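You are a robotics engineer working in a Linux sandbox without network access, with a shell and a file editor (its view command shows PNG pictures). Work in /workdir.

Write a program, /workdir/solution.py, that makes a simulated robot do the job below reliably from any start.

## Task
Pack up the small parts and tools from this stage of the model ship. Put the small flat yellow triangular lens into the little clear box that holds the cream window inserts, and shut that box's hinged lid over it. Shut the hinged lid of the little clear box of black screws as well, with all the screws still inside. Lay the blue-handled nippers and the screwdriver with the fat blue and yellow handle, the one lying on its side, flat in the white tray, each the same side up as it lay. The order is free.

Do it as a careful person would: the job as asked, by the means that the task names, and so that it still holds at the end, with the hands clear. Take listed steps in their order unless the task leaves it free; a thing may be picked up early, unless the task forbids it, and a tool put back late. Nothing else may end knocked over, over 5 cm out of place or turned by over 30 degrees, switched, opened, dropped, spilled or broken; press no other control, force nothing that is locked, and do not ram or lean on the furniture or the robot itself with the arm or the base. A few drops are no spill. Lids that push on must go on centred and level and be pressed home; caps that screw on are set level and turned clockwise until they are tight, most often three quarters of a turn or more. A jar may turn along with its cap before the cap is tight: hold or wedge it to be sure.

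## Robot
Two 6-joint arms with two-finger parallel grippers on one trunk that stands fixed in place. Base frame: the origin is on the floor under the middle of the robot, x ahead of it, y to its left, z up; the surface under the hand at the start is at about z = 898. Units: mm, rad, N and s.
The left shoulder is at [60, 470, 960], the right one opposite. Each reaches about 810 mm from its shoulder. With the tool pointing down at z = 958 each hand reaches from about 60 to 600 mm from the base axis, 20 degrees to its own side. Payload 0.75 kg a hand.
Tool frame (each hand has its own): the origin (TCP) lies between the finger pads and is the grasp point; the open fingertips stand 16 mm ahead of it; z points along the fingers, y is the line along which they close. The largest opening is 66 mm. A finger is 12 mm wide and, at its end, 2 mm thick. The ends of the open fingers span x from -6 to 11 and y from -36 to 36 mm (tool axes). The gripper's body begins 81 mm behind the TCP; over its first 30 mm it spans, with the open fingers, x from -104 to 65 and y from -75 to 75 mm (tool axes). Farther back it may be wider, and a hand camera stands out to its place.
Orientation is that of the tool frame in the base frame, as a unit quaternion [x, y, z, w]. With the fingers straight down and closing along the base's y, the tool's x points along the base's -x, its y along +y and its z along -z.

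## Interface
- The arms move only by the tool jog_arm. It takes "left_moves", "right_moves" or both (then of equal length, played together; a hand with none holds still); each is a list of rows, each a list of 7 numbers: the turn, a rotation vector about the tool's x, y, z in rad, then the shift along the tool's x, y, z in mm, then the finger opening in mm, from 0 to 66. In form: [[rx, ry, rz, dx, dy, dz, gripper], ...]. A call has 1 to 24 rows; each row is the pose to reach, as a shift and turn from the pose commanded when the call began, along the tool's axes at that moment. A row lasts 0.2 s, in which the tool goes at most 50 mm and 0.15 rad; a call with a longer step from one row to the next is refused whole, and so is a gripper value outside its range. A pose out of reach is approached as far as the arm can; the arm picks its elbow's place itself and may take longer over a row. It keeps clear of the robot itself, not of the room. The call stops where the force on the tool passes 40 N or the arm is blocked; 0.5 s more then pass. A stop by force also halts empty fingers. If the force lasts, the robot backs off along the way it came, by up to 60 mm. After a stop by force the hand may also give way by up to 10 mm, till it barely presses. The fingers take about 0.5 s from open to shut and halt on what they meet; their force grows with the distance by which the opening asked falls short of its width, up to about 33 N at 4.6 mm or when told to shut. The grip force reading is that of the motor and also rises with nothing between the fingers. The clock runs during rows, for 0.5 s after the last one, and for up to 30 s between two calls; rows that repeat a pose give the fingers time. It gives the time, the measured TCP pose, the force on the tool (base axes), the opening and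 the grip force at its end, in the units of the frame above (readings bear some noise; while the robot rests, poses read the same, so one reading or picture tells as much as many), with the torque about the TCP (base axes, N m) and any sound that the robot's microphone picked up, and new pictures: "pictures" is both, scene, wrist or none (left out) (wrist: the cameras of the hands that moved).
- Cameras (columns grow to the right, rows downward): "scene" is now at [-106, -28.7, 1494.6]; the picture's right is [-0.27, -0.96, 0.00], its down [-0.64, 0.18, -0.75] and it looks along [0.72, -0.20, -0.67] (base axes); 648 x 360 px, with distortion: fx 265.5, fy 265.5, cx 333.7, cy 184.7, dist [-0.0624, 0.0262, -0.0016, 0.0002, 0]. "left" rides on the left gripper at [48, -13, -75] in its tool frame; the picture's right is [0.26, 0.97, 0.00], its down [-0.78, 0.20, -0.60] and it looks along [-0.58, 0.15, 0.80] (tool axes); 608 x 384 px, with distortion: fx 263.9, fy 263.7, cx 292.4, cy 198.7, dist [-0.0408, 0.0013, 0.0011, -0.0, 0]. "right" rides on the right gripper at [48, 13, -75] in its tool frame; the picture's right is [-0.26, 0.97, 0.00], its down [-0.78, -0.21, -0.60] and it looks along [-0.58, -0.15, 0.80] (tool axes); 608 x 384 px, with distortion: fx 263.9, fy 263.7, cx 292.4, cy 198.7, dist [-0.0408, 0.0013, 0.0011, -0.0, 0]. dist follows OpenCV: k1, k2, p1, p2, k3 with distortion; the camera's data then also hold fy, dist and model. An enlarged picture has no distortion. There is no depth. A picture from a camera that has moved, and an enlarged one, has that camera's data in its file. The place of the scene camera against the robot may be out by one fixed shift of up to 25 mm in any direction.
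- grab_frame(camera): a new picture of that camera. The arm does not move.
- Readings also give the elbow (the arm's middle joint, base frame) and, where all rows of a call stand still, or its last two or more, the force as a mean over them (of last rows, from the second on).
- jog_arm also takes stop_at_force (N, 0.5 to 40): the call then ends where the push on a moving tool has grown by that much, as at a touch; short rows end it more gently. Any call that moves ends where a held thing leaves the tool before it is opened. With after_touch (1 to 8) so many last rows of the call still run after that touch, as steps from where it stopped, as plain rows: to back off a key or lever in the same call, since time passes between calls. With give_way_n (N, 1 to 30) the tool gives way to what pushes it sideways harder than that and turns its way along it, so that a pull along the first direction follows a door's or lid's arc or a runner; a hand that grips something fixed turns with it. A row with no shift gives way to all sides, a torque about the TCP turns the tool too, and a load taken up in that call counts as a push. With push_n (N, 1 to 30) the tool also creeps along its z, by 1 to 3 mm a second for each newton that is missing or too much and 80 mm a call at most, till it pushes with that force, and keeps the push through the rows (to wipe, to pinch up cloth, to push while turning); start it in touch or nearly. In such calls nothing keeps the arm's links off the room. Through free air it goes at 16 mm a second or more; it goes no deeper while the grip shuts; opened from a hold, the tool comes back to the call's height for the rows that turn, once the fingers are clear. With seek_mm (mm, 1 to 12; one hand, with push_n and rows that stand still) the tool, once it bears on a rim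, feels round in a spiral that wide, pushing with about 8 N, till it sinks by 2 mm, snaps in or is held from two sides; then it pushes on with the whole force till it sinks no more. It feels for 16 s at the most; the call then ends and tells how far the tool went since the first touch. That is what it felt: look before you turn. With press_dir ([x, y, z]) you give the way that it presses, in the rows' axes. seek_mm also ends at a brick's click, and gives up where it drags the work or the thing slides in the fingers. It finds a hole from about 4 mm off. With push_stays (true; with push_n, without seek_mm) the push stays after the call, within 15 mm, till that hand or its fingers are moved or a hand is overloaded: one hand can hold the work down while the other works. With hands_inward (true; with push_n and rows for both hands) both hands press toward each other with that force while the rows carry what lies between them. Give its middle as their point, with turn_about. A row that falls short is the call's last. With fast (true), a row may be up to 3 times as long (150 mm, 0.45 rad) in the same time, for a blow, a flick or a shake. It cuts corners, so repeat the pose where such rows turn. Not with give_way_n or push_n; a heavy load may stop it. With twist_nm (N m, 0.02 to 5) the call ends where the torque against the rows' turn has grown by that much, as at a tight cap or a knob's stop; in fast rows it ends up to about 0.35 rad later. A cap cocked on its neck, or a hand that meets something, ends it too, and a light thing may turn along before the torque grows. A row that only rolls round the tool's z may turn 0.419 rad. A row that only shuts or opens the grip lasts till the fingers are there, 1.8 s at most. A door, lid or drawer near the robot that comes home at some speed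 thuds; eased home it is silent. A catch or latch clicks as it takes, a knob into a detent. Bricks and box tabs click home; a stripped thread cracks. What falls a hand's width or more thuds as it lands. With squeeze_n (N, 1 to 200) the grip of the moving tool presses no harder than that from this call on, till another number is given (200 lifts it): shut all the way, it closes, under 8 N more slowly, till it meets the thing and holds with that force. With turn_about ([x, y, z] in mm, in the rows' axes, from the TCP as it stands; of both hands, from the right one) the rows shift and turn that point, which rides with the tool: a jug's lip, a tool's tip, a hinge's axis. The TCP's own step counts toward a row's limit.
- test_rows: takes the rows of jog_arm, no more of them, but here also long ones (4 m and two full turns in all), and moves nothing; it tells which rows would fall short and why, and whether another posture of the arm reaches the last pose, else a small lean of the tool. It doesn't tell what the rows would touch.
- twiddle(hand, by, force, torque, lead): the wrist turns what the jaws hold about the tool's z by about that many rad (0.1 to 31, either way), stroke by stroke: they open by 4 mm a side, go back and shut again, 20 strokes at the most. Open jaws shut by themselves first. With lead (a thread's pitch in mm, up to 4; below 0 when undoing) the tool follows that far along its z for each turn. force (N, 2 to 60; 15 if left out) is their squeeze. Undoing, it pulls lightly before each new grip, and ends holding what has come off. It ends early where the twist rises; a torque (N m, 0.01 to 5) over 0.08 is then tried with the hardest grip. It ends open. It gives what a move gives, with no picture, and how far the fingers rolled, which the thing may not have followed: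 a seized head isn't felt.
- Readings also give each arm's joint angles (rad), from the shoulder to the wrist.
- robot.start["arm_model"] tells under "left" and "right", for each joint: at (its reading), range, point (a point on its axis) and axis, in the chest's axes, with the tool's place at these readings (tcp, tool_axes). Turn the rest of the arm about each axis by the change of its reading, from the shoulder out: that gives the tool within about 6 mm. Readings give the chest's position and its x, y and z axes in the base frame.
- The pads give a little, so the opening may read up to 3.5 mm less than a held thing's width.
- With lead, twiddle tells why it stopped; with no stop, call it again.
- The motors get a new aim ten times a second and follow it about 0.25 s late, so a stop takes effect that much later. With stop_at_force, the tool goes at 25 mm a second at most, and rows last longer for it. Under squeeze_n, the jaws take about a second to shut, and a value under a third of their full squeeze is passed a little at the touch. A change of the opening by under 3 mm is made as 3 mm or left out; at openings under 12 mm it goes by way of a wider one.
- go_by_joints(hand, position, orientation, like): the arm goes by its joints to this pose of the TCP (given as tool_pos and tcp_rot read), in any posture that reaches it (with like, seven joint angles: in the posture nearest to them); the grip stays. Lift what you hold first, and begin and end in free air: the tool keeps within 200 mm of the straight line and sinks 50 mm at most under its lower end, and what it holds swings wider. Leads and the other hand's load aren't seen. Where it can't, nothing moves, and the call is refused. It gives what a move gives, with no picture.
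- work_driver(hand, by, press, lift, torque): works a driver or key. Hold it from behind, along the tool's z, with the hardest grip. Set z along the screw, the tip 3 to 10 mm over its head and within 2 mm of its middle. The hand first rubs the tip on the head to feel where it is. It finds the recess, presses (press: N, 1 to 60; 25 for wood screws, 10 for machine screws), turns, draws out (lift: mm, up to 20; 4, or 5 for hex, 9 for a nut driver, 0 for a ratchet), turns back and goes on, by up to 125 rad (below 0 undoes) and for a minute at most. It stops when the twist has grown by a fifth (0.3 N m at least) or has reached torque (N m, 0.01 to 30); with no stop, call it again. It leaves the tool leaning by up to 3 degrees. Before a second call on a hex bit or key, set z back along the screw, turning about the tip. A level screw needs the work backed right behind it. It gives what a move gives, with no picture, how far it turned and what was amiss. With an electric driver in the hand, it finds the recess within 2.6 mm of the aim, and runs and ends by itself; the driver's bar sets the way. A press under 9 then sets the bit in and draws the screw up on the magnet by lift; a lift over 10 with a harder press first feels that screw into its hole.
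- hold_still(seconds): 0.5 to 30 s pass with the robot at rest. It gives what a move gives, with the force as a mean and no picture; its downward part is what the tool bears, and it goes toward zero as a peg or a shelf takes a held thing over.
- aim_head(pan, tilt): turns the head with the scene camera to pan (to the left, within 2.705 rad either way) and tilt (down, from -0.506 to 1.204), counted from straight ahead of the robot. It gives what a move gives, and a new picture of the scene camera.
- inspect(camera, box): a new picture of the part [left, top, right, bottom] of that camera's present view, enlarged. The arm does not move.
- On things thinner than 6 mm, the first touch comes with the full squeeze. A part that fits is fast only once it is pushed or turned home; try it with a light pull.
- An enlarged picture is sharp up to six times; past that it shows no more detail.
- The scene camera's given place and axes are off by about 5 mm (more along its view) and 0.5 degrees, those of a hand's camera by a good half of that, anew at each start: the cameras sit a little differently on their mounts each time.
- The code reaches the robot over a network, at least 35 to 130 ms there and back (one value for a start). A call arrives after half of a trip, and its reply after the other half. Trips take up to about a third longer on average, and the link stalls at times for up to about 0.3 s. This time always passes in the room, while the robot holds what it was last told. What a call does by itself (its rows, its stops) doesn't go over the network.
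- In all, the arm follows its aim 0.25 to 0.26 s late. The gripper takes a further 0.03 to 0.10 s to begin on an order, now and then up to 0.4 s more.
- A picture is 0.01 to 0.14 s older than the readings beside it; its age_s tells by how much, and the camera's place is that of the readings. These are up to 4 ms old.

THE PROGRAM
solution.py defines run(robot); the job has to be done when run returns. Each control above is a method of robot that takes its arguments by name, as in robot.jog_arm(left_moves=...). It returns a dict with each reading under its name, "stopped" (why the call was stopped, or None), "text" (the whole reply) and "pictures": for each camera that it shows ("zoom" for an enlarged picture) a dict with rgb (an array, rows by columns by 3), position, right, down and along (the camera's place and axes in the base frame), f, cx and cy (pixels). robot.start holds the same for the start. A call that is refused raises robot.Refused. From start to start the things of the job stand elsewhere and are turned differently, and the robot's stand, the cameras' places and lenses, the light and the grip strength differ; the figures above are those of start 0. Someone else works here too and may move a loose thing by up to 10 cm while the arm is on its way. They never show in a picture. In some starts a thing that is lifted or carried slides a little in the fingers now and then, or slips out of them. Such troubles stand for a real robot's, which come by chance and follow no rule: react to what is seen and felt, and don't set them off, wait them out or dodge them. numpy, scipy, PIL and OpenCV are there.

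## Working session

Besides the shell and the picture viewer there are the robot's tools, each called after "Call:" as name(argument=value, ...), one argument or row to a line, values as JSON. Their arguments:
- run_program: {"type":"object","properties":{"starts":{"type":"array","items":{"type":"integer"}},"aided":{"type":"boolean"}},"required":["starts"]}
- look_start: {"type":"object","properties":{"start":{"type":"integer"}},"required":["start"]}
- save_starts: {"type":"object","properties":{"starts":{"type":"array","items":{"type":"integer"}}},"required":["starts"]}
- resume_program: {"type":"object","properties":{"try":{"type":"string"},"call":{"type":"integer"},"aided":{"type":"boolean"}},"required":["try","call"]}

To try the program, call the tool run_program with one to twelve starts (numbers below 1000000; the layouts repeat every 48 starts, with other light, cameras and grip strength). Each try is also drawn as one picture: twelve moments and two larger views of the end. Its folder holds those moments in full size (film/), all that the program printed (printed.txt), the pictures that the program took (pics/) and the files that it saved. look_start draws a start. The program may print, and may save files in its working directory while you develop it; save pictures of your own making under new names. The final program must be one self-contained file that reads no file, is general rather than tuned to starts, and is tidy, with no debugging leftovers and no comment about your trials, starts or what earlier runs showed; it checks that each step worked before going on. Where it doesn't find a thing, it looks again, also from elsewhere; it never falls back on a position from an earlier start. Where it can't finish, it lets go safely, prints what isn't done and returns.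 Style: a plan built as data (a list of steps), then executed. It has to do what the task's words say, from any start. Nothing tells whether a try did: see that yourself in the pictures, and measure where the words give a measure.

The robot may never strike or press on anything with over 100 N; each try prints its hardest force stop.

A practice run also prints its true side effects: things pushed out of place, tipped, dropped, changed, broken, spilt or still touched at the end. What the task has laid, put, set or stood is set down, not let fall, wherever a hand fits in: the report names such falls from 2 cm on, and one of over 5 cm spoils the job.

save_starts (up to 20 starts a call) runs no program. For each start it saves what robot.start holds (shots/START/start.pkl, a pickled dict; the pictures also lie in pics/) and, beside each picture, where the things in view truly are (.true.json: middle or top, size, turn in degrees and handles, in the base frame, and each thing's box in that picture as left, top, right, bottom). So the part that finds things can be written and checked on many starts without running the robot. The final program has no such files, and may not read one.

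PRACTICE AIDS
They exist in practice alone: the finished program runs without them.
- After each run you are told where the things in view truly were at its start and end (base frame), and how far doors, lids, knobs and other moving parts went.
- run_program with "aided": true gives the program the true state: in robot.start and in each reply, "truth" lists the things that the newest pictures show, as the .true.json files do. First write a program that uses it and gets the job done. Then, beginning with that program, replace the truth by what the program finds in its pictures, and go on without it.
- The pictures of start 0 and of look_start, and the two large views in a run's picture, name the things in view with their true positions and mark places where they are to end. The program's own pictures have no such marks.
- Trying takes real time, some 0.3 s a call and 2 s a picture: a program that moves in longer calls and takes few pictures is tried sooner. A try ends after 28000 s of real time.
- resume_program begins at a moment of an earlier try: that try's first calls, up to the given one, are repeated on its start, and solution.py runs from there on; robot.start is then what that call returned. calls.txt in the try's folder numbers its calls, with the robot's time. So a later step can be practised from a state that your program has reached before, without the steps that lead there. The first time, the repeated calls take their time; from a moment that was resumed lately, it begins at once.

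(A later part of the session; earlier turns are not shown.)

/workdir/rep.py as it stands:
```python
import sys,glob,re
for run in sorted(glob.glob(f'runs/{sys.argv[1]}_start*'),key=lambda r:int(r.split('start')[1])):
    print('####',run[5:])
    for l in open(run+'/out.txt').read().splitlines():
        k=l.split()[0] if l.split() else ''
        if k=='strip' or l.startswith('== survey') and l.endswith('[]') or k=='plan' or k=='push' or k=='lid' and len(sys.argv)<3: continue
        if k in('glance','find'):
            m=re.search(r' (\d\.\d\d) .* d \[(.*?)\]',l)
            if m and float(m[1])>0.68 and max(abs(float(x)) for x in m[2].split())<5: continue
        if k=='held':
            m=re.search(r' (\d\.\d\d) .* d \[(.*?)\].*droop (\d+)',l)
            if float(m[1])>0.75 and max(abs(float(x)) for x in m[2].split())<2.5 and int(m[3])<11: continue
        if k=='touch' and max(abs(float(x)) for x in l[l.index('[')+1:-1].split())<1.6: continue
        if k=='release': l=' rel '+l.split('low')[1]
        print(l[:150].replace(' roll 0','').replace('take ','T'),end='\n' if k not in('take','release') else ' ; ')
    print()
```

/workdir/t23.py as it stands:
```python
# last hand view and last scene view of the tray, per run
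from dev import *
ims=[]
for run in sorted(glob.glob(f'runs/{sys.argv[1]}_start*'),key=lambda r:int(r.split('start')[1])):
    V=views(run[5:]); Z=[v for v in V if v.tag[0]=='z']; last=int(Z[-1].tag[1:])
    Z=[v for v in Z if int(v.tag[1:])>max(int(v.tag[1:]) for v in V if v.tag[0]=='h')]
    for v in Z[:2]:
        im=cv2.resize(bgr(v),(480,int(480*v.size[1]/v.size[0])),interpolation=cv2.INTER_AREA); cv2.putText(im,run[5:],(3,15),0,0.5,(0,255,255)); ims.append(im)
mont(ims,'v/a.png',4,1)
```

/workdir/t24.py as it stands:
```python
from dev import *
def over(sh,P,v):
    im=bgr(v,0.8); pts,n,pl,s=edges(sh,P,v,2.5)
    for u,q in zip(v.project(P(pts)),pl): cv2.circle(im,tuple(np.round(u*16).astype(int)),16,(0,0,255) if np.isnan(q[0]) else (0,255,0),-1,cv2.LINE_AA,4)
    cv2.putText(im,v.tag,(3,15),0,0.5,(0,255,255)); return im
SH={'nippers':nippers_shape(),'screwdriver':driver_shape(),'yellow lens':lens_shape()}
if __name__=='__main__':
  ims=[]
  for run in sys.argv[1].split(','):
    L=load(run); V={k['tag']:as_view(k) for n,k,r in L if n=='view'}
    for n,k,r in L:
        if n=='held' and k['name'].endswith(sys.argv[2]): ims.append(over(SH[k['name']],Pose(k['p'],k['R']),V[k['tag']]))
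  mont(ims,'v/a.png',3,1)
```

```bash
cd /workdir
python3 rep.py 013 | cut -c1-330; grep ' lid \[' runs/013_start{11,25}/out.txt | cut -c1-260
```

```text
#### 013_start2
T98 yellow lens left lean 0 flip 3 [2. 3. 1.] ;  rel  8.7 ; T156 nippers right lean 25 flip 3 [ 38. -20.   4.] ;  rel  3.4 ; T190 screwdriver right lean 0 flip 3 [-28.   0.  12.] ;  rel  3.7 ; 
#### 013_start4
T102 yellow lens left lean 0 flip 0 [-4. -0.  1.] ;  held 121 0.54 w 15.7 d [0. 0. 0.] [0. 0. 0.] droop 0
 held 124 0.63 w 15.7 d [ 0.   0.1 -0. ] [ 0.   1.4 -0.1] droop 1
 held 127 0.71 w 15.7 d [ 0.1  0.1 -0. ] [ 0.   1.7 -0.1] droop 2
 rel  8.3 ; T165 nippers left lean -15 flip 0 [38. 20.  4.] ;  rel  -0.7 ; T204 nippers right lean -15 flip 3 [ 38. -20.   4.] ;  touch [-0.1  1.6  1. ]
 held 227 0.95 w 6.3 d [2.8 0.3 1.3] [-3.4 -0.9  0.2] droop 3
 held 230 0.93 w 6.3 d [3.  0.3 1.5] [-3.8 -0.6 -0.2] droop 4
 rel  3.6 ; T242 screwdriver right lean 0 flip 3 [-28.   0.  12.] ;  rel  3.6 ; 
#### 013_start5
T102 yellow lens left lean 0 flip 0 [-2.  3.  1.] ;  held 124 0.75 w 16.0 d [ 0.4 -0.   0. ] [ 0.  -0.3 -0.1] droop 0
 rel  9.0 ; T166 nippers right lean 30 flip 3 [ 38. -20.   4.] ;  rel  4.1 ; T205 screwdriver right lean 0 flip 3 [-28.   0.  12.] ;  rel  4.0 ; 
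#### 013_start7
 find nippers None 0.67 [549.5 -84.8   0. ] -89 d [ 0.8 -0.3] -0.8 
T109 yellow lens right lean 20 flip 0 [2. 3. 1.] ;  rel  2.3 ; T146 yellow lens left lean 0 flip 3 [-4. -0.  1.] ;  rel  7.3 ;  glance  inserts 20 0.76 [464.5 154.8   0. ] -42 d [4.5 5. ] 0.1 lid 105
 glance  inserts 10 0.83 [458.7 148.7   0. ] -41 d [-5.8 -6.1] 0.1 lid 105
T202 nippers right lean 20 flip 3 [ 38. -20.   4.] ;  rel  3.7 ; T238 screwdriver right lean 0 flip 3 [-28.   0.  12.] ;  rel  3.8 ; 
#### 013_start11
T102 yellow lens left lean 0 flip 3 [-2.  3.  1.] ;  held 118 0.73 w 16.0 d [ 0.3 -0.   0. ] [ 0.   0.2 -0. ] droop 0
 held 121 0.73 w 16.0 d [ 0.2 -0.   0. ] [ 0.   1.1 -0. ] droop 1
 held 126 0.73 w 16.0 d [ 0.1 -0.1  0. ] [ 0.   1.3 -0. ] droop 1
 rel  1.0 ; T137 yellow lens right lean 10 flip 3 [-2.  3.  1.] ;  rel  7.0 ; !! shut the box of inserts: the lid of the box of window inserts didn't click
 find  inserts 25 0.65 [442.8 -16.5   0. ] 28 d [0.6 0.4] -0.7 lid 0
 find  inserts None 0.62 [444.7 -16.3   0. ] 31 d [1.9 0.2] 3.7 lid 0
T237 nippers left lean 40 flip 3 [38. 20.  4.] ;  glance nippers 20 0.68 [549.9 -26.5   0. ] 84 d [ 3.3 -3.6] 1.9 
 held 256 0.85 w 6.2 d [ 4.8 -0.1 -4.3] [-2.7 -0.3  0.8] droop 3
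 held 260 0.88 w 6.2 d [ 5.1 -0.2 -4.4] [-2.8 -0.2  0.7] droop 3
 held 263 0.88 w 6.2 d [ 5.1 -0.2 -4.4] [-2.7 -0.3  0.6] droop 2
 rel  -0.0 ; T274 nippers right lean -15 flip 3 [ 38. -20.   4.] ;  rel  3.6 ; T311 screwdriver right lean 0 flip 3 [-28.   0.  12.] ;  rel  3.6 ; 
#### 013_start14
T103 yellow lens left lean 0 flip 0 [-2.  3.  1.] ;  rel  7.5 ;  find low lens 25 0.68 [442.8  46.7   7. ] -87 d [-3.1  1. ] 129.9 
T173 nippers right lean 25 flip 0 [38. 20.  4.] ;  rel  3.5 ;  find low lens 25 0.66 [442.2  45.4   7. ] 31 d [-0. -0.] 0.2 
T218 screwdriver right lean 0 flip 3 [-28.   0.  12.] ;  rel  3.8 ;  find low lens 25 0.66 [442.1  45.4   7. ] 30 d [-0.1 -0. ] -0.1 

#### 013_start15
T114 yellow lens left lean 0 flip 0 [-4. -0.  1.] ;  held 133 0.73 w 15.4 d [0.4 0.  0. ] [-0.   0.7 -0. ] droop 1
 held 136 0.50 w 15.4 d [0.4 0.  0. ] [-0.   0.7 -0. ] droop 1
 held 139 0.50 w 15.4 d [0.4 0.  0. ] [-0.   0.7 -0. ] droop 1
 rel  8.4 ; T180 nippers right lean 20 flip 3 [ 38. -20.   4.] ;  touch [1.4 1.9 1. ]
 rel  3.7 ; T214 screwdriver right lean 0 flip 3 [-28.   0.  12.] ;  rel  4.4 ; 
#### 013_start21
T106 yellow lens left lean 0 flip 0 [-4. -0.  1.] ;  touch [ 0.7 -1.  -1.7]
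 held 123 0.57 w 15.5 d [0. 0. 0.] [0. 0. 0.] droop 0
 held 126 0.63 w 15.5 d [0.3 0.  0. ] [ 0.   0.4 -0. ] droop 0
 held 129 0.62 w 15.5 d [0.2 0.  0. ] [ 0.   0.5 -0.1] droop 1
 rel  10.5 ; T168 nippers left lean 40 flip 3 [38. 20.  4.] ;  glance nippers 20 0.60 [576.9 -13.1   0. ] 95 d [ 4.7 -3.3] 2.3 
 held 183 0.71 w 6.3 d [ 5.   0.  -4.7] [-3.2 -3.   1.4] droop 4
 held 187 0.82 w 6.3 d [ 4.9 -0.  -4.7] [-3.6 -3.9  1.2] droop 5
 held 190 0.77 w 6.3 d [ 4.8 -0.  -4.8] [-3.9 -3.9  1.1] droop 5
 rel  0.8 ; T200 nippers right lean -15 flip 3 [ 38. -20.   4.] ;  rel  3.7 ; T236 screwdriver right lean 10 flip 3 [-28.   0.  12.] ;  rel  3.3 ; 
#### 013_start22
T100 yellow lens left lean 30 flip 0 [ 3. -2.  1.] ;  rel  9.1 ; T159 nippers right lean 25 flip 3 [ 38. -20.   4.] ;  touch [1.4 1.2 1.8]
 rel  3.2 ; T195 screwdriver right lean 0 flip 3 [-28.   0.  12.] ;  rel  4.1 ; 
#### 013_start25
 find nippers 25 0.67 [593.7 -86.5   0. ] -89 d [-0.6 -0.1] 0.6 
!! shut the box of screws: the lid of the box of screws didn't click
T134 yellow lens left lean 25 flip 0 [ 3. -2.  1.] ;  held 154 0.46 w 19.0 d [ 0.2  0.  -0. ] [-0.   3.4  0. ] droop 3
 rel  11.7 ; T194 nippers right lean 30 flip 3 [ 38. -20.   4.] ;  rel  4.2 ; T232 screwdriver right lean 0 flip 3 [-28.   0.  12.] ;  rel  4.1 ; 
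#### 013_start28
T106 yellow lens left lean 0 flip 3 [-4. -0.  1.] ;  touch [ 0.6 -0.4 -1.8]
 rel  10.2 ;  find low lens 25 0.66 [359.  129.8   7. ] 16 d [ 2.7 -4.7] 117.4 
 find low lens None 0.77 [ 637.7 -461.3    0. ] -17 d [ 278.7 -591.1] -32.7 
T149 yellow lens right lean 15 flip 3 [2. 3. 1.] ;  glance low lens 20 0.00 [ 637.7 -461.3    0. ] -17 d [0. 0.] 0.0 
!! put the lens in the box of inserts: the yellow lens isn't where it was
 find low lens 25 0.63 [ 637.9 -461.5    0. ] -18 d [ 0.2 -0.2] -1.6 
T169 yellow lens right lean 15 flip 3 [2. 3. 1.] ;  glance low lens 20 0.00 [ 637.6 -461.2    0. ] -16 d [0. 0.] 0.0 
!! put the lens in the box of inserts: the yellow lens isn't where it was
 find low lens 25 0.64 [ 638.  -461.3    0. ] -144 d [ 0.4 -0.1] -128.0 
T188 yellow lens right lean -15 flip 3 [ 4. -0.  1.] ;  glance low lens 20 0.00 [ 637.4 -461.6    0. ] -19 d [0. 0.] 0.0 
!! put the lens in the box of inserts: the yellow lens isn't where it was
 find low lens 25 0.64 [ 637.8 -461.5    0. ] -18 d [0.4 0. ] 0.9 
T209 yellow lens right lean -15 flip 3 [ 4. -0.  1.] ;  glance low lens 20 0.00 [ 637.7 -461.3    0. ] -17 d [0. 0.] 0.0 
!! put the lens in the box of inserts: the yellow lens isn't where it was
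 find low lens 25 0.63 [ 637.8 -461.3    0. ] -17 d [ 0.2 -0. ] 0.4 
T230 nippers left lean 40 flip 3 [38. 20.  4.] ;  rel  -0.6 ;  find low lens 25 0.63 [ 637.9 -461.9    0. ] -18 d [ 0.2 -0.6] -1.9 
 find nippers 25 0.98 [ 290.4 -213.4    0. ] 90 d [-4.5  7.6] -0.1 
T274 nippers right lean 0 flip 0 [ 38. -20.   4.] ;  rel  3.7 ;  find low lens 25 0.64 [ 638.  -461.3    0. ] -144 d [ 0.4 -0.1] -128.1 
 find low lens None 0.74 [ 640.6 -438.8    0. ] -96 d [ 2.6 22.5] 48.2 
T318 screwdriver right lean 5 flip 3 [-28.   0.  12.] ;  held 337 0.90 w 22.8 d [ 4.2  0.1 -0.1] [0.1 5.  0.3] droop 5
 held 340 0.90 w 22.8 d [ 4.1  0.1 -0.1] [0.1 4.9 0.4] droop 5
 rel  5.7 ; !! not done: put the lens in the box of inserts
!! not done: shut the box of inserts

#### 013_start29
T103 yellow lens left lean 0 flip 0 [-2.  3.  1.] ;  glance low lens 20 0.00 [245.  108.5   0. ] -174 d [0. 0.] 0.0 
!! put the lens in the box of inserts: the yellow lens isn't where it was
 find low lens 25 0.00 [245.  108.5   0. ] -174 d [0. 0.] 0.0 
 find low lens None 0.99 [239.9  33.1   0. ] 59 d [ -5.2 -75.4] -127.0 
T130 yellow lens left lean 0 flip 0 [-2.  3.  1.] ; !! put the lens in the box of inserts: the left hand was held up: stopped in row 8 (left hand): the held thing left the tool; the commanded pose is no
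 find low lens 25 0.00 [239.6  32.5   0. ] -170 d [0. 0.] 0.0 
 find low lens None 0.58 [675.1  98.7   0. ] -54 d [435.5  66.2] 116.1 
!! put the lens in the box of inserts: no hand can Tthe yellow lens to the box of window inserts
 find low lens 25 0.58 [675.1  98.8   0. ] -54 d [-0.   0.2] 0.2 
 find low lens None 0.53 [675.1  98.8   0. ] -54 d [0. 0.] 0.0 
== survey 176 missing ['yellow lens']
 find low lens None 0.24 [675.1  98.8   0. ] -54 d [0. 0.] 0.0 
 find low lens None 0.81 [695.3  70.8   0. ] -1 d [ 20.2 -28. ] 52.7 
!! put the lens in the box of inserts: no hand can Tthe yellow lens to the box of window inserts
 find low lens 25 0.54 [695.3  70.8   0. ] -1 d [0. 0.] 0.0 
 find low lens None 0.56 [675.6  97.5   0. ] -61 d [-19.7  26.7] -60.0 
!! put the lens in the box of inserts: no hand can Tthe yellow lens to the box of window inserts
 find low lens 25 0.57 [673.6 100.6   0. ] -53 d [-2.   3.1] 8.5 
 find low lens None 0.53 [673.6 100.6   0. ] -53 d [0. 0.] 0.0 
== survey 212 missing ['yellow lens']
T212 nippers right lean 35 flip 0 [ 38. -20.   4.] ;  touch [3.1 0.3 2.6]
 rel  3.7 ;  find low lens 25 0.58 [674.9  99.    0. ] -54 d [ 1.3 -1.6] -1.3 
 find low lens None 0.57 [674.  100.2   0. ] -55 d [-0.9  1.2] -0.6 
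T268 screwdriver right lean 0 flip 3 [-28.   0.  12.] ;  rel  3.5 ;  find low lens 25 0.57 [673.7 100.4   0. ] -53 d [-0.3  0.2] 1.2 
 find low lens None 0.49 [673.7 100.4   0. ] -53 d [0. 0.] 0.0 
== survey 308 missing ['yellow lens']
!! not done: put the lens in the box of inserts
!! not done: shut the box of inserts

runs/013_start11/out.txt: lid [(960, 2, ''), (942, -1, ''), (945, -1, ''), (941, 8, ''), (940, 11, ''), (940, 10, ''), (937, 11, 'click'), (937, 11, '')]
runs/013_start11/out.txt: lid [(934, 6, ''), (934, 5, ''), (934, 14, ''), (934, 13, ''), (934, 12, ''), (934, 11, ''), (934, 16, ''), (934, 9, '')]
runs/013_start11/out.txt: lid [(940, 6, ''), (936, 11, ''), (936, 9, ''), (935, 12, ''), (935, 16, ''), (935, 16, ''), (932, 14, 'click'), (932, 17, '')]
runs/013_start25/out.txt: lid [(939, 10, ''), (939, 10, ''), (939, 13, ''), (938, 10, ''), (939, 11, ''), (938, 16, ''), (938, 11, ''), (938, 15, '')]
runs/013_start25/out.txt: lid [(941, 9, ''), (940, 12, ''), (940, 12, ''), (940, 18, ''), (939, 14, ''), (939, 19, ''), (937, 14, 'click'), (937, 13, '')]
runs/013_start25/out.txt: lid [(952, -4, ''), (950, 3, ''), (950, -2, ''), (936, 2, ''), (935, -4, ''), (928, 7, 'click'), (928, -4, ''), (928, 0, '')]
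```

```bash
cd /workdir && ls && wc -l src/*.py && cat src/a_geom.py src/b_map.py src/c_arm.py
```

```text
build.sh
dev.py
exp
last.sh
mont.py
pics
rep.py
runs
shots
solution.py
src
src_011
src_012
start0
summ.py
t1.py
t10.py
t11.py
t12.py
t13.py
t14.py
t15.py
t16.py
t17.py
t18.py
t19.py
t2.py
t20.py
t21.py
t22.py
t23.py
t24.py
t25.py
t26.py
t3.py
t4.py
t5.py
t6.py
t7.py
t8.py
t9.py
v
  174 src/a_geom.py
  132 src/b_map.py
  222 src/c_arm.py
   51 src/d_cal.py
  122 src/e_shapes.py
  155 src/f_see.py
  132 src/g_things.py
  172 src/h_cell.py
   70 src/i_lids.py
  297 src/j_carry.py
   38 src/k_plan.py
 1565 total
import collections
import copy
import functools
import itertools

import cv2
import numpy as np
from scipy import ndimage
from scipy.optimize import least_squares
from scipy.spatial import cKDTree
from scipy.spatial.transform import Rotation

BENCH = 897.0                               # height of the bench top
UP = np.array([0.0, 0.0, 1.0])
MM = np.array([1, 1, 1, 40, 40, 40])        # weighs a shift and a turn alike


# ---------------------------------------------------------------- geometry

def turn(vector):
    return Rotation.from_rotvec(vector).as_matrix()


def rotvec(matrix):
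    return Rotation.from_matrix(matrix).as_rotvec()


def heading(angle):
    return np.array([np.cos(angle), np.sin(angle), 0.0])


def wrap(angle, period=2 * np.pi):
    return (angle + period / 2) % period - period / 2


def at_height(xy, height):
    """The point over xy, so many mm above the bench."""
    return np.array([xy[0], xy[1], BENCH + height])


class Pose:
    """A frame: its origin p and its axes, the columns of R."""

    def __init__(self, p=(0, 0, 0), R=np.eye(3)):
        self.p, self.R = np.array(p, float), np.array(R, float)

    def __matmul__(self, other):
        return Pose(self.p + self.R @ other.p, self.R @ other.R)

    def __call__(self, points):
        return np.asarray(points, float) @ self.R.T + self.p

    def inv(self):
        return Pose(-self.R.T @ self.p, self.R.T)

    def shifted(self, by):
        return Pose(self.p + by, self.R)

    def nudged(self, step):
        """Shifted by step[:3] and turned about its origin by step[3:]."""
        return Pose(self.p + step[:3], turn(step[3:6]) @ self.R)

    def to(self, other):
        """The step that nudges this pose into the other."""
        return np.r_[other.p - self.p, rotvec(other.R @ self.R.T)]

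    @property
    def yaw(self):
        return np.arctan2(self.R[1, 0], self.R[0, 0])


def lying(x, y, yaw):
    """The frame of a thing on the bench."""
    return Pose([x, y, BENCH], turn(UP * yaw))


class View:
    """A picture with the camera that took it."""

    def __init__(self, picture):
        self.rgb = picture["rgb"]
        axes = np.array([picture[k] for k in ("right", "down", "along")], float).T
        self.pose = Pose(picture["position"], Rotation.from_matrix(axes).as_matrix())
        self.f = np.array([picture["f"], picture.get("fy", picture["f"])])
        self.centre = np.array([picture["cx"], picture["cy"]])
        self.dist = np.array(picture.get("dist", np.zeros(5)), float)
        self.size = np.array(self.rgb.shape[1::-1])
        self.clear = np.ones(self.rgb.shape[:2], np.uint8)      # 0 where the fingers are

    def posed(self, pose):
        view = copy.copy(self)
        view.pose = pose
        return view

    def project(self, points):
        c = (np.asarray(points, float) - self.pose.p) @ self.pose.R
        depth = np.maximum(c[..., 2], 1e-2)
        x, y = c[..., 0] / depth, c[..., 1] / depth
        k1, k2, p1, p2, k3 = self.dist
        r2 = np.minimum(x * x + y * y, 3.0)
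        gain = 1 + r2 * (k1 + r2 * (k2 + r2 * k3))
        u = x * gain + 2 * p1 * x * y + p2 * (r2 + 2 * x * x)
        v = y * gain + 2 * p2 * x * y + p1 * (r2 + 2 * y * y)
        return np.clip(np.stack([u, v], -1) * self.f + self.centre, -2e4, 2e4)

    def rays(self, pixels):
        """Directions of the pixels, in the camera's axes."""
        K = np.array([[self.f[0], 0, self.centre[0]], [0, self.f[1], self.centre[1]], [0, 0, 1]])
        xy = cv2.undistortPoints(np.asarray(pixels, float).reshape(-1, 1, 2), K, self.dist)[:, 0]
        return np.c_[xy, np.ones(len(xy))]

    def on_level(self, pixels, height=0.0):
        return hit(self.pose, self.rays(pixels), height)

    def sample(self, image, points):
        """The image's values at points in space; 0 outside the picture."""
        uv = self.project(points).astype(np.float32)
        flat = uv.reshape(1, -1, 2) if uv.ndim == 2 else uv
        out = cv2.remap(image, flat[..., 0], flat[..., 1], cv2.INTER_LINEAR)
        return out[0] if uv.ndim == 2 else out

    def sees(self, points):
        return self.sample(self.clear.astype(np.float32), points) > 0.99

    def hide(self, bodies):
        """Marks what lies behind these convex bodies as not seen."""
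        hidden = np.zeros_like(self.clear)
        for corners in bodies:
            cv2.fillConvexPoly(hidden, cv2.convexHull(self.project(corners).astype(np.int32)), 1)
        self.clear = self.clear * ~grow(hidden, 4)

    def layers(self):
        """How yellow, how blue and how light each pixel is."""
        red, green, blue = cv2.split(blur(self.rgb.astype(np.float32), 0.7))
        least = np.log(np.minimum(np.minimum(red, green), blue) + 20)
        dark = np.float32(min(np.percentile(least[self.clear > 0], 20), np.log(130)))
        return {"yellow": (np.minimum(red, green) - blue) / 100, "blue": (blue - red) / 100,
                "light": (least - dark) / (np.float32(np.log(265)) - dark)}


def hit(pose, rays, height=0.0):
    """Where rays from a camera meet the level so high above the bench."""
    d = rays @ pose.R.T
    reach = (BENCH + height - pose.p[2]) / np.minimum(d[:, 2], -1e-3)
    return pose.p + d * reach[:, None]


class Grid:
    """A top view of the bench: rows run along x, columns along y."""

    def __init__(self, low, high, step):
        self.low, self.step = np.array(low[:2], float), step
        self.shape = tuple(np.maximum((np.array(high[:2]) - self.low) / step, 2).astype(int))

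    def points(self, height=0.0):
        rows, cols = np.indices(self.shape)
        return np.stack([self.low[0] + rows * self.step, self.low[1] + cols * self.step,
                         np.full(self.shape, BENCH + height)], -1)

    def xy(self, cells):
        return self.low + np.asarray(cells, float) * self.step

    def cells(self, xy):
        return (np.asarray(xy, float)[..., :2] - self.low) / self.step


def blur(image, sigma):
    return cv2.GaussianBlur(image, (0, 0), sigma)


def grow(mask, radius):
    disc = cv2.getStructuringElement(cv2.MORPH_ELLIPSE, (2 * radius + 1,) * 2)
    return cv2.dilate(mask.astype(np.uint8), disc) > 0


# ---------------------------------------------------------------- where a hand camera truly is
# The arms' readings are degrees off. The mottled bench top, mapped by the scene camera,
# tells the true pose of a hand camera in each picture.

AREA = ((130.0, -470.0), (690.0, 450.0))    # the part of the bench that is mapped


def bare_bench(view):
    """The picture's log brightness, and where it shows nothing with edges or colour."""
    rgb = view.rgb.astype(np.float32)
    grey = np.log(rgb.mean(2) + 12)
    smooth = blur(grey, 1.3)
    slope = np.hypot(cv2.Sobel(smooth, -1, 1, 0), cv2.Sobel(smooth, -1, 0, 1)) / 8
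    soft = blur(rgb, 1.5) + 12
    busy = (slope > 0.04) | (soft.max(2) > 1.6 * soft.min(2)) | (soft.min(2) > 205)
    plain = ~grow(busy, 2) & (view.clear > 0)
    plain[:2] = plain[-2:] = plain[:, :2] = plain[:, -2:] = False
    return grey, plain.astype(np.float32)


def mottle(grey, plain, fine, wide):
    """The pattern between two sizes (in cells), taken from the plain cells alone."""
    def mean(image, sigma):
        return blur(image * plain, sigma) / (blur(plain, sigma) + 1e-4)
    band = mean(grey, fine) - mean(grey, wide)
    return (np.tanh(band / (2 * np.sqrt(mean(band * band, 2 * wide)) + 0.004)) * plain).astype(np.float32)


def top_view(view, layers, grid):
    fine = Grid(grid.low - grid.step / 4, grid.xy(grid.shape) + grid.step / 8, grid.step / 2)
    both = view.sample(np.dstack([layers[0] * layers[1], layers[1]]), fine.points())
    both = cv2.resize(both[:2 * grid.shape[0], :2 * grid.shape[1]], grid.shape[::-1], interpolation=cv2.INTER_AREA)
    return both[..., 0] / (both[..., 1] + 1e-4), (both[..., 1] > 0.9).astype(np.float32)


class BenchMap:
    SCALES = {2.0: (1.0, 5.0), 1.0: (0.9, 5.0)}     # cell size: the band of the pattern

    def __init__(self, views):
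        self.patterns = {}
        layers = [bare_bench(view) for view in views]
        for step, band in self.SCALES.items():
            grid = Grid(*AREA, step)
            total, count = np.zeros(grid.shape, np.float32), np.zeros(grid.shape, np.float32)
            for view, layer in zip(views, layers):
                grey, plain = top_view(view, layer, grid)
                total += mottle(grey, plain, *band)
                count += plain
            self.patterns[step] = total / np.maximum(count, 1)

    def matches(self, view, layers, step, half, search):
        """Rays of the view, and the points of the bench that patches about them show."""
        w, h = view.size
        rim = [(u, v) for u in np.linspace(0, w, 9) for v in np.linspace(0, h, 7)]
        far = 2.2 * (view.pose.p[2] - BENCH)
        seen = np.clip(view.on_level(rim)[:, :2], view.pose.p[:2] - far, view.pose.p[:2] + far)
        whole = Grid(*AREA, step)
        first, last = (np.clip(whole.cells(c), 0, whole.shape).astype(int) for c in (seen.min(0), seen.max(0)))
        if min(last - first) < 2 * half + 2:
            return np.zeros((0, 3)), np.zeros((0, 3))
        grid = Grid(whole.xy(first), whole.xy(last), step)
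        grey, plain = top_view(view, layers, grid)
        pattern = mottle(grey, plain, *self.SCALES[step])
        known = np.pad(self.patterns[step], search)
        stride = max(half // 2, int(np.sqrt(plain.sum() / 400)))
        places, shifts = [], []
        for i, j in itertools.product(*(range(0, n - 2 * half, stride) for n in grid.shape)):
            cut = np.s_[i:i + 2 * half + 1, j:j + 2 * half + 1]
            if plain[cut].mean() < 0.55:
                continue
            a, b = first + (i, j)
            window = known[a:a + 2 * (half + search) + 1, b:b + 2 * (half + search) + 1]
            score = cv2.matchTemplate(window, pattern[cut], cv2.TM_CCORR)
            power = cv2.matchTemplate(window * window, plain[cut], cv2.TM_CCORR)
            score /= np.sqrt((np.maximum(power, 0) + 0.02 * plain[cut].sum()) * (pattern[cut] ** 2).sum() + 1e-6)
            r, c = np.unravel_index(score.argmax(), score.shape)
            if score[r, c] < 0.38 or not (0 < r < 2 * search and 0 < c < 2 * search):
                continue
            peak = [(lo - hi) / (2 * (lo + hi - 2 * top) - 1e-9)
                    for lo, top, hi in (score[r - 1:r + 2, c], score[r, c - 1:c + 2])]
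            places.append(np.array([i, j]) + ndimage.center_of_mass(plain[cut]))
            shifts.append(np.array([r, c]) + peak - search)
        if not places:
            return np.zeros((0, 3)), np.zeros((0, 3))
        level = np.full(len(places), BENCH)
        rays = (np.c_[grid.xy(places), level] - view.pose.p) @ view.pose.R
        return rays / rays[:, 2:], np.c_[grid.xy(np.add(places, shifts)), level]

    def locate(self, view, doubt):
        """The view's true pose, the matches that bear it out and the covariance of the pose;
        None if it doesn't show enough of the bench. doubt: how far off it may be (mm, rad)."""
        layers, prior = bare_bench(view), view.pose
        spread = doubt[0] + doubt[1] * 1.5 * (prior.p[2] - BENCH)
        passes = [(2.0, 11, int(spread + 4), 3.0), (1.0, 12, 7, 1.0), (1.0, 10, 3, 0.5), (1.0, 10, 2, 0.4)]
        weights = 1 / np.repeat([doubt[0] + 80 * doubt[1], doubt[1]], 3)
        pose = prior
        for number, (step, half, search, slack) in enumerate(passes):
            rays, points = self.matches(view.posed(pose), layers, step, half, search)
            if number == 0:
                keep = consensus(hit(pose, rays)[:, :2], points[:, :2], slack + 25 * doubt[1])
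                if keep.sum() < 5:
                    continue
                rays, points = rays[keep], points[keep]
            if len(rays) < 5:
                return None

            def misfit(x):
                gaps = (hit(prior.nudged(x), rays) - points)[:, :2] / slack
                return np.r_[gaps.ravel(), x * weights]
            fit = least_squares(misfit, prior.to(pose), loss="cauchy", x_scale=1 / weights, max_nfev=25)
            pose = prior.nudged(fit.x)
        good = np.linalg.norm(hit(pose, rays) - points, axis=1) < 0.8
        if good.sum() < 12 or good.mean() < 0.55:
            return None
        return pose, rays[good], points[good], np.linalg.inv(fit.jac.T @ fit.jac)


def consensus(source, target, slack):
    """The largest set of matches that one modest affine map explains."""
    if len(source) < 5:
        return np.zeros(len(source), bool)
    picks = np.random.default_rng(0).integers(len(source), size=(3000, 3))
    rows = np.c_[source - source.mean(0), np.ones(len(source))]
    picks = picks[np.abs(np.linalg.det(rows[picks])) > 200]
    maps = np.linalg.solve(rows[picks], (target - source)[picks])
    maps = maps[np.abs(maps[:, :2]).max((1, 2)) < 0.3]
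    if not len(maps):
        return np.zeros(len(source), bool)
    agree = np.linalg.norm(rows @ maps - (target - source), axis=2) < slack
    return agree[agree.sum(1).argmax()]


# ---------------------------------------------------------------- the arms

class Trouble(Exception):
    """A step did not go as it should."""


def tool_axes(closing, lean=0.0, roll=0.0):
    """Fingers down, closing along the heading; leaning them moves their tips away from the camera's side."""
    return turn(UP * (closing - np.pi / 2)) @ turn([roll, 0, 0]) @ turn([0, np.pi - lean, 0])


def about(axis, angle):
    c, s = np.cos(angle), np.sin(angle)
    return np.array([[c, 0, s], [0, 1, 0], [-s, 0, c]] if axis == "y" else [[c, -s, 0], [s, c, 0], [0, 0, 1]])


class Arm:
    """Joints: turn, shoulder (from upright), elbow (from straight), forearm roll, wrist, spin.
    Its errors are joint offsets (6), sag (3), a shift of its foot (3) and the camera's seat (6)."""

    LIMITS = np.array([[-2.9, 2.9], [-1.0, 1.39], [0.45, 2.8], [-1.5, 1.5], [0.35, 2.12], [-2.9, 2.9]])
    DOUBT = np.r_[0.04, 0.01, 0.01, 0.08, 0.05, 0.06, [0.006] * 3, 10, 10, 4, [2.5] * 3, [0.004] * 3]
    DRIFT = np.r_[[0.0004] * 6, [0] * 3, [0.15] * 3, [0] * 6]

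    def __init__(self, robot, name):
        self.robot, self.name, self.side = robot, name, 1 if name == "left" else -1
        model = robot.start["arm_model"][name]
        joints = np.array([model["point"][i] for i in (1, 3, 5)] + [model["tcp"]])
        self.shoulder = joints[0] + robot.start["chest position"]
        self.links = np.linalg.norm(np.diff(joints, axis=0), axis=1)
        self.errors, self.cov = np.zeros(18), np.diag(self.DOUBT ** 2)
        self.opening, self.heard = 66.0, ""
        self.read(robot.start)
        self.mount = self.forward(self.q).inv() @ View(robot.start["pictures"][name]).pose
        self.command = self.q
        self.going = np.zeros(6)

    # -- kinematics

    def forward(self, q):
        base = about("z", q[0])
        upper, fore = base @ about("y", q[1]), base @ about("y", q[1] + q[2])
        hand = fore @ about("z", q[3]) @ about("y", q[4]) @ about("z", q[5])
        return Pose(self.shoulder + self.links @ [upper[:, 2], fore[:, 2], hand[:, 2]], hand)

    def inverse(self, pose):
        upper, fore, hand = self.links
        x, y, z = pose.p - hand * pose.R[:, 2] - self.shoulder
        out, bearing = np.hypot(x, y), np.arctan2(y, x)
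        elbow = np.arccos(np.clip((out ** 2 + z ** 2 - upper ** 2 - fore ** 2) / (2 * upper * fore), -1, 1))
        shoulder = np.arctan2(out, z) - np.arctan2(fore * np.sin(elbow), upper + fore * np.cos(elbow))
        W = (about("z", bearing) @ about("y", shoulder + elbow)).T @ pose.R
        return np.array([bearing, shoulder, elbow, np.arctan2(W[1, 2], W[0, 2]),
                         np.arccos(np.clip(W[2, 2], -1, 1)), np.arctan2(W[2, 1], -W[2, 0])])

    @staticmethod
    def offsets(q, errors):
        lever = np.sin([q[1], q[1] + q[2], q[1] + q[2] + q[4]])
        sag = errors[6:9] * [lever @ [0.55, 0.35, 0.1], lever @ [0, 0.75, 0.25], lever[2]]
        return errors[:6] + [0, sag[0], sag[1], 0, sag[2], 0]

    def tool_at(self, q, errors=None):
        errors = self.errors if errors is None else errors
        return self.forward(q + self.offsets(q, errors)).shifted(errors[9:12])

    def camera_at(self, q, errors=None):
        errors = self.errors if errors is None else errors
        return self.tool_at(q, errors) @ self.mount.nudged(errors[12:])

    def joints_for(self, pose):
        """The readings at which the tool truly has this pose."""
        q = self.inverse(pose.shifted(-self.errors[9:12]))
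        return q - self.offsets(q - self.errors[:6], self.errors)

    def margins(self, q):
        return np.minimum(q - self.LIMITS[:, 0], self.LIMITS[:, 1] - q)

    def strain(self, poses):
        """How awkward the poses are; a stretched arm is coarse and takes its own friction for a push."""
        q = np.array([self.joints_for(pose) for pose in poses])
        margins = self.margins(q).min(0)
        if margins.min() < 0 or np.abs(np.diff(q[:, 5])).max(initial=0) > 4:
            return np.inf
        return 200 * np.sum(np.maximum([0.3, 0.2, 0.45, 0.3, 0.25, 0.3] - margins, 0) ** 2)

    @property
    def tool(self):
        return self.tool_at(self.q)

    # -- readings

    def read(self, reply):
        self.reply = reply
        axes = Rotation.from_quat(reply[self.name + "_tcp_rot"]).as_matrix()
        self.q = self.inverse(Pose(reply[self.name + "_tool_pos"], axes))
        self.width = reply[self.name + "_gripper_width"]
        self.force = np.array(reply[self.name + "_force"])
        self.heard += str(reply.get("heard", ""))

    def learn(self, camera, cov):
        """Kalman update of the errors from one true pose of the camera."""
        self.cov = self.cov + np.diag(self.DRIFT ** 2)
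        guess = self.camera_at(self.q)
        H = np.array([guess.to(self.camera_at(self.q, self.errors + d)) / 1e-4 for d in 1e-4 * np.eye(18)]).T
        S = H @ self.cov @ H.T + 9 * cov + np.diag([0.1] * 3 + [0.0007] * 3) ** 2
        gain = self.cov @ H.T @ np.linalg.inv(S)
        self.errors = self.errors + gain @ guess.to(camera)
        self.cov = (np.eye(18) - gain @ H) @ self.cov

    # -- motion

    def send(self, commands, **options):
        """Plays joint commands, one a row; tells why it was stopped, if it was."""
        for first in range(0, len(commands), 20):
            part, back = commands[first:first + 20], self.forward(self.command).inv()
            steps = [back @ self.forward(q) for q in part]
            rows = [[*map(float, rotvec(s.R)), *map(float, s.p), float(self.opening)] for s in steps]
            self.read(self.robot.jog_arm(**{self.name + "_moves": rows}, **options))
            self.command = part[-1]
            if self.reply["stopped"]:
                self.command, self.going = self.q, np.zeros(6)
                return self.reply["stopped"]
        return None

    @staticmethod
    def lag(q, going):
        """How far each joint stays behind its command, by weight and friction, going that way."""
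        load = np.sin([q[1], q[1] + q[2], q[1] + q[2] + q[4]]) @ [0.55, 0.35, 0.1]
        weight = np.array([0, -0.004 - 0.028 * load, -0.007, 0, 0, 0])
        friction = np.array([0.003, 0.008 + 0.017 * load, 0.008, 0.003, 0.0045, 0.0035])
        return weight + going * friction

    def follow(self, poses, speed=150.0, **options):
        """Moves the tool through the poses along straight lines, leading each joint by its friction."""
        track, last = [], self.q
        for pose in poses:
            start, goal = self.tool_at(last), self.joints_for(pose)
            if self.margins(goal).min() < -0.15:
                raise Trouble(f"the {self.name} arm doesn't reach {np.round(pose.p)}")
            swing = np.abs(goal - last) @ [1, 0, 0, 1, 0, 1] + abs((goal - last) @ [0, 1, 1, 0, 1, 0])
            count = int(np.ceil(max(np.linalg.norm(pose.p - start.p) / min(0.2 * speed, 32), swing / 0.1, 1)))
            for t in np.arange(1, count + 1) / count:
                between = self.tool_at(last + t * (goal - last))
                q = self.joints_for(Pose(start.p + t * (pose.p - start.p), between.R))
                track.append(q if q[2] > 0.2 else last + t * (goal - last))
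            last = goal
        commands, at = [], self.q
        for q in track:
            moves = np.abs(q - at) > 0.0007
            self.going = np.where(moves, np.sign(q - at), self.going)
            at = np.where(moves, q, at)
            commands.append(q + self.lag(q, self.going))
        return self.send(self.spaced(commands), **options)

    def spaced(self, commands):
        """The commands, with more between them where a step is too long for one row."""
        rows, last = [], self.command
        for q in commands:
            step = self.forward(last).to(self.forward(q))
            count = int(max(np.linalg.norm(step[:3]) / 42, np.linalg.norm(step[3:]) / 0.125)) + 1
            rows += [last + (q - last) * (k + 1) / count for k in range(count)]
            last = q
        return rows

    def go(self, poses, speed=150.0, within=None):
        """Follows the poses through free air, then trims the joints till the tool is so near the last."""
        stopped = self.follow(poses, speed)
        for attempt in range(7):
            off = self.tool.to(poses[-1])
            if stopped or np.linalg.norm(off[:3]) > 20:
                raise Trouble(f"the {self.name} hand was held up: {stopped or 'it stayed short'}")
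            if within is None or np.linalg.norm(off * [1, 1, 0.7, 40, 40, 40]) < within * (1 + attempt / 8):
                return
            miss = self.joints_for(poses[-1]) - self.q
            going = np.sign(miss) * (np.abs(miss) > [0.0007, 0.001, 0.0013, 0.002, 0.002, 0.006])
            command = np.where(going * self.going > 0, self.command + miss,
                               self.q + miss * np.abs(going) + 0.95 * self.lag(self.q, going))
            self.going = going
            stopped = self.send(self.spaced([command]))

    def set_down(self, pose, slack=5.5):
        """Lowers the tool to where it should bear on something, and on till it does; gives how much higher that is."""
        for depth in np.arange(0.5, slack + 0.1, 1.25):
            if self.follow([pose.shifted(-depth * UP)], speed=25):
                raise Trouble(f"the {self.name} hand met something on its way down")
            gap = self.tool.p[2] - pose.p[2]
            if gap < 0.6 and gap + depth > 1.2:
                break
        return gap

    def rest(self, **options):
        """Lets the joints stand where they are, with no pull on them."""
        self.going = np.zeros(6)
        self.send(self.spaced([self.q + self.lag(self.q, self.going)]), **options)

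    def grip(self, opening, **options):
        self.opening = opening
        self.send([self.command] * 3, **options)

    def jump(self, pose):
        """Goes by the joints, through free air; afterwards the command is known exactly."""
        q = self.joints_for(pose)
        goal = self.forward(q)
        self.read(self.robot.go_by_joints(hand=self.name, position=goal.p.tolist(),
                                          orientation=Rotation.from_matrix(goal.R).as_quat().tolist()))
        self.command, self.going = q, np.zeros(6)

    def view(self, box=None):
        """A picture of the hand's camera, or an enlarged part of it, posed as the arm's model has it."""
        if box is None:
            self.rest()
            self.send([self.command], pictures="wrist")
            view = View(self.reply["pictures"][self.name])
        else:
            view = View(self.robot.inspect(camera=self.name, box=box)["pictures"]["zoom"])
        view.pose = self.camera_at(self.q)
        for side in (1, -1):
            sections = self.tool(finger_sections(self.width, side))
            view.hide(np.concatenate([sections[:-1], sections[1:]], axis=1))
        return view
```

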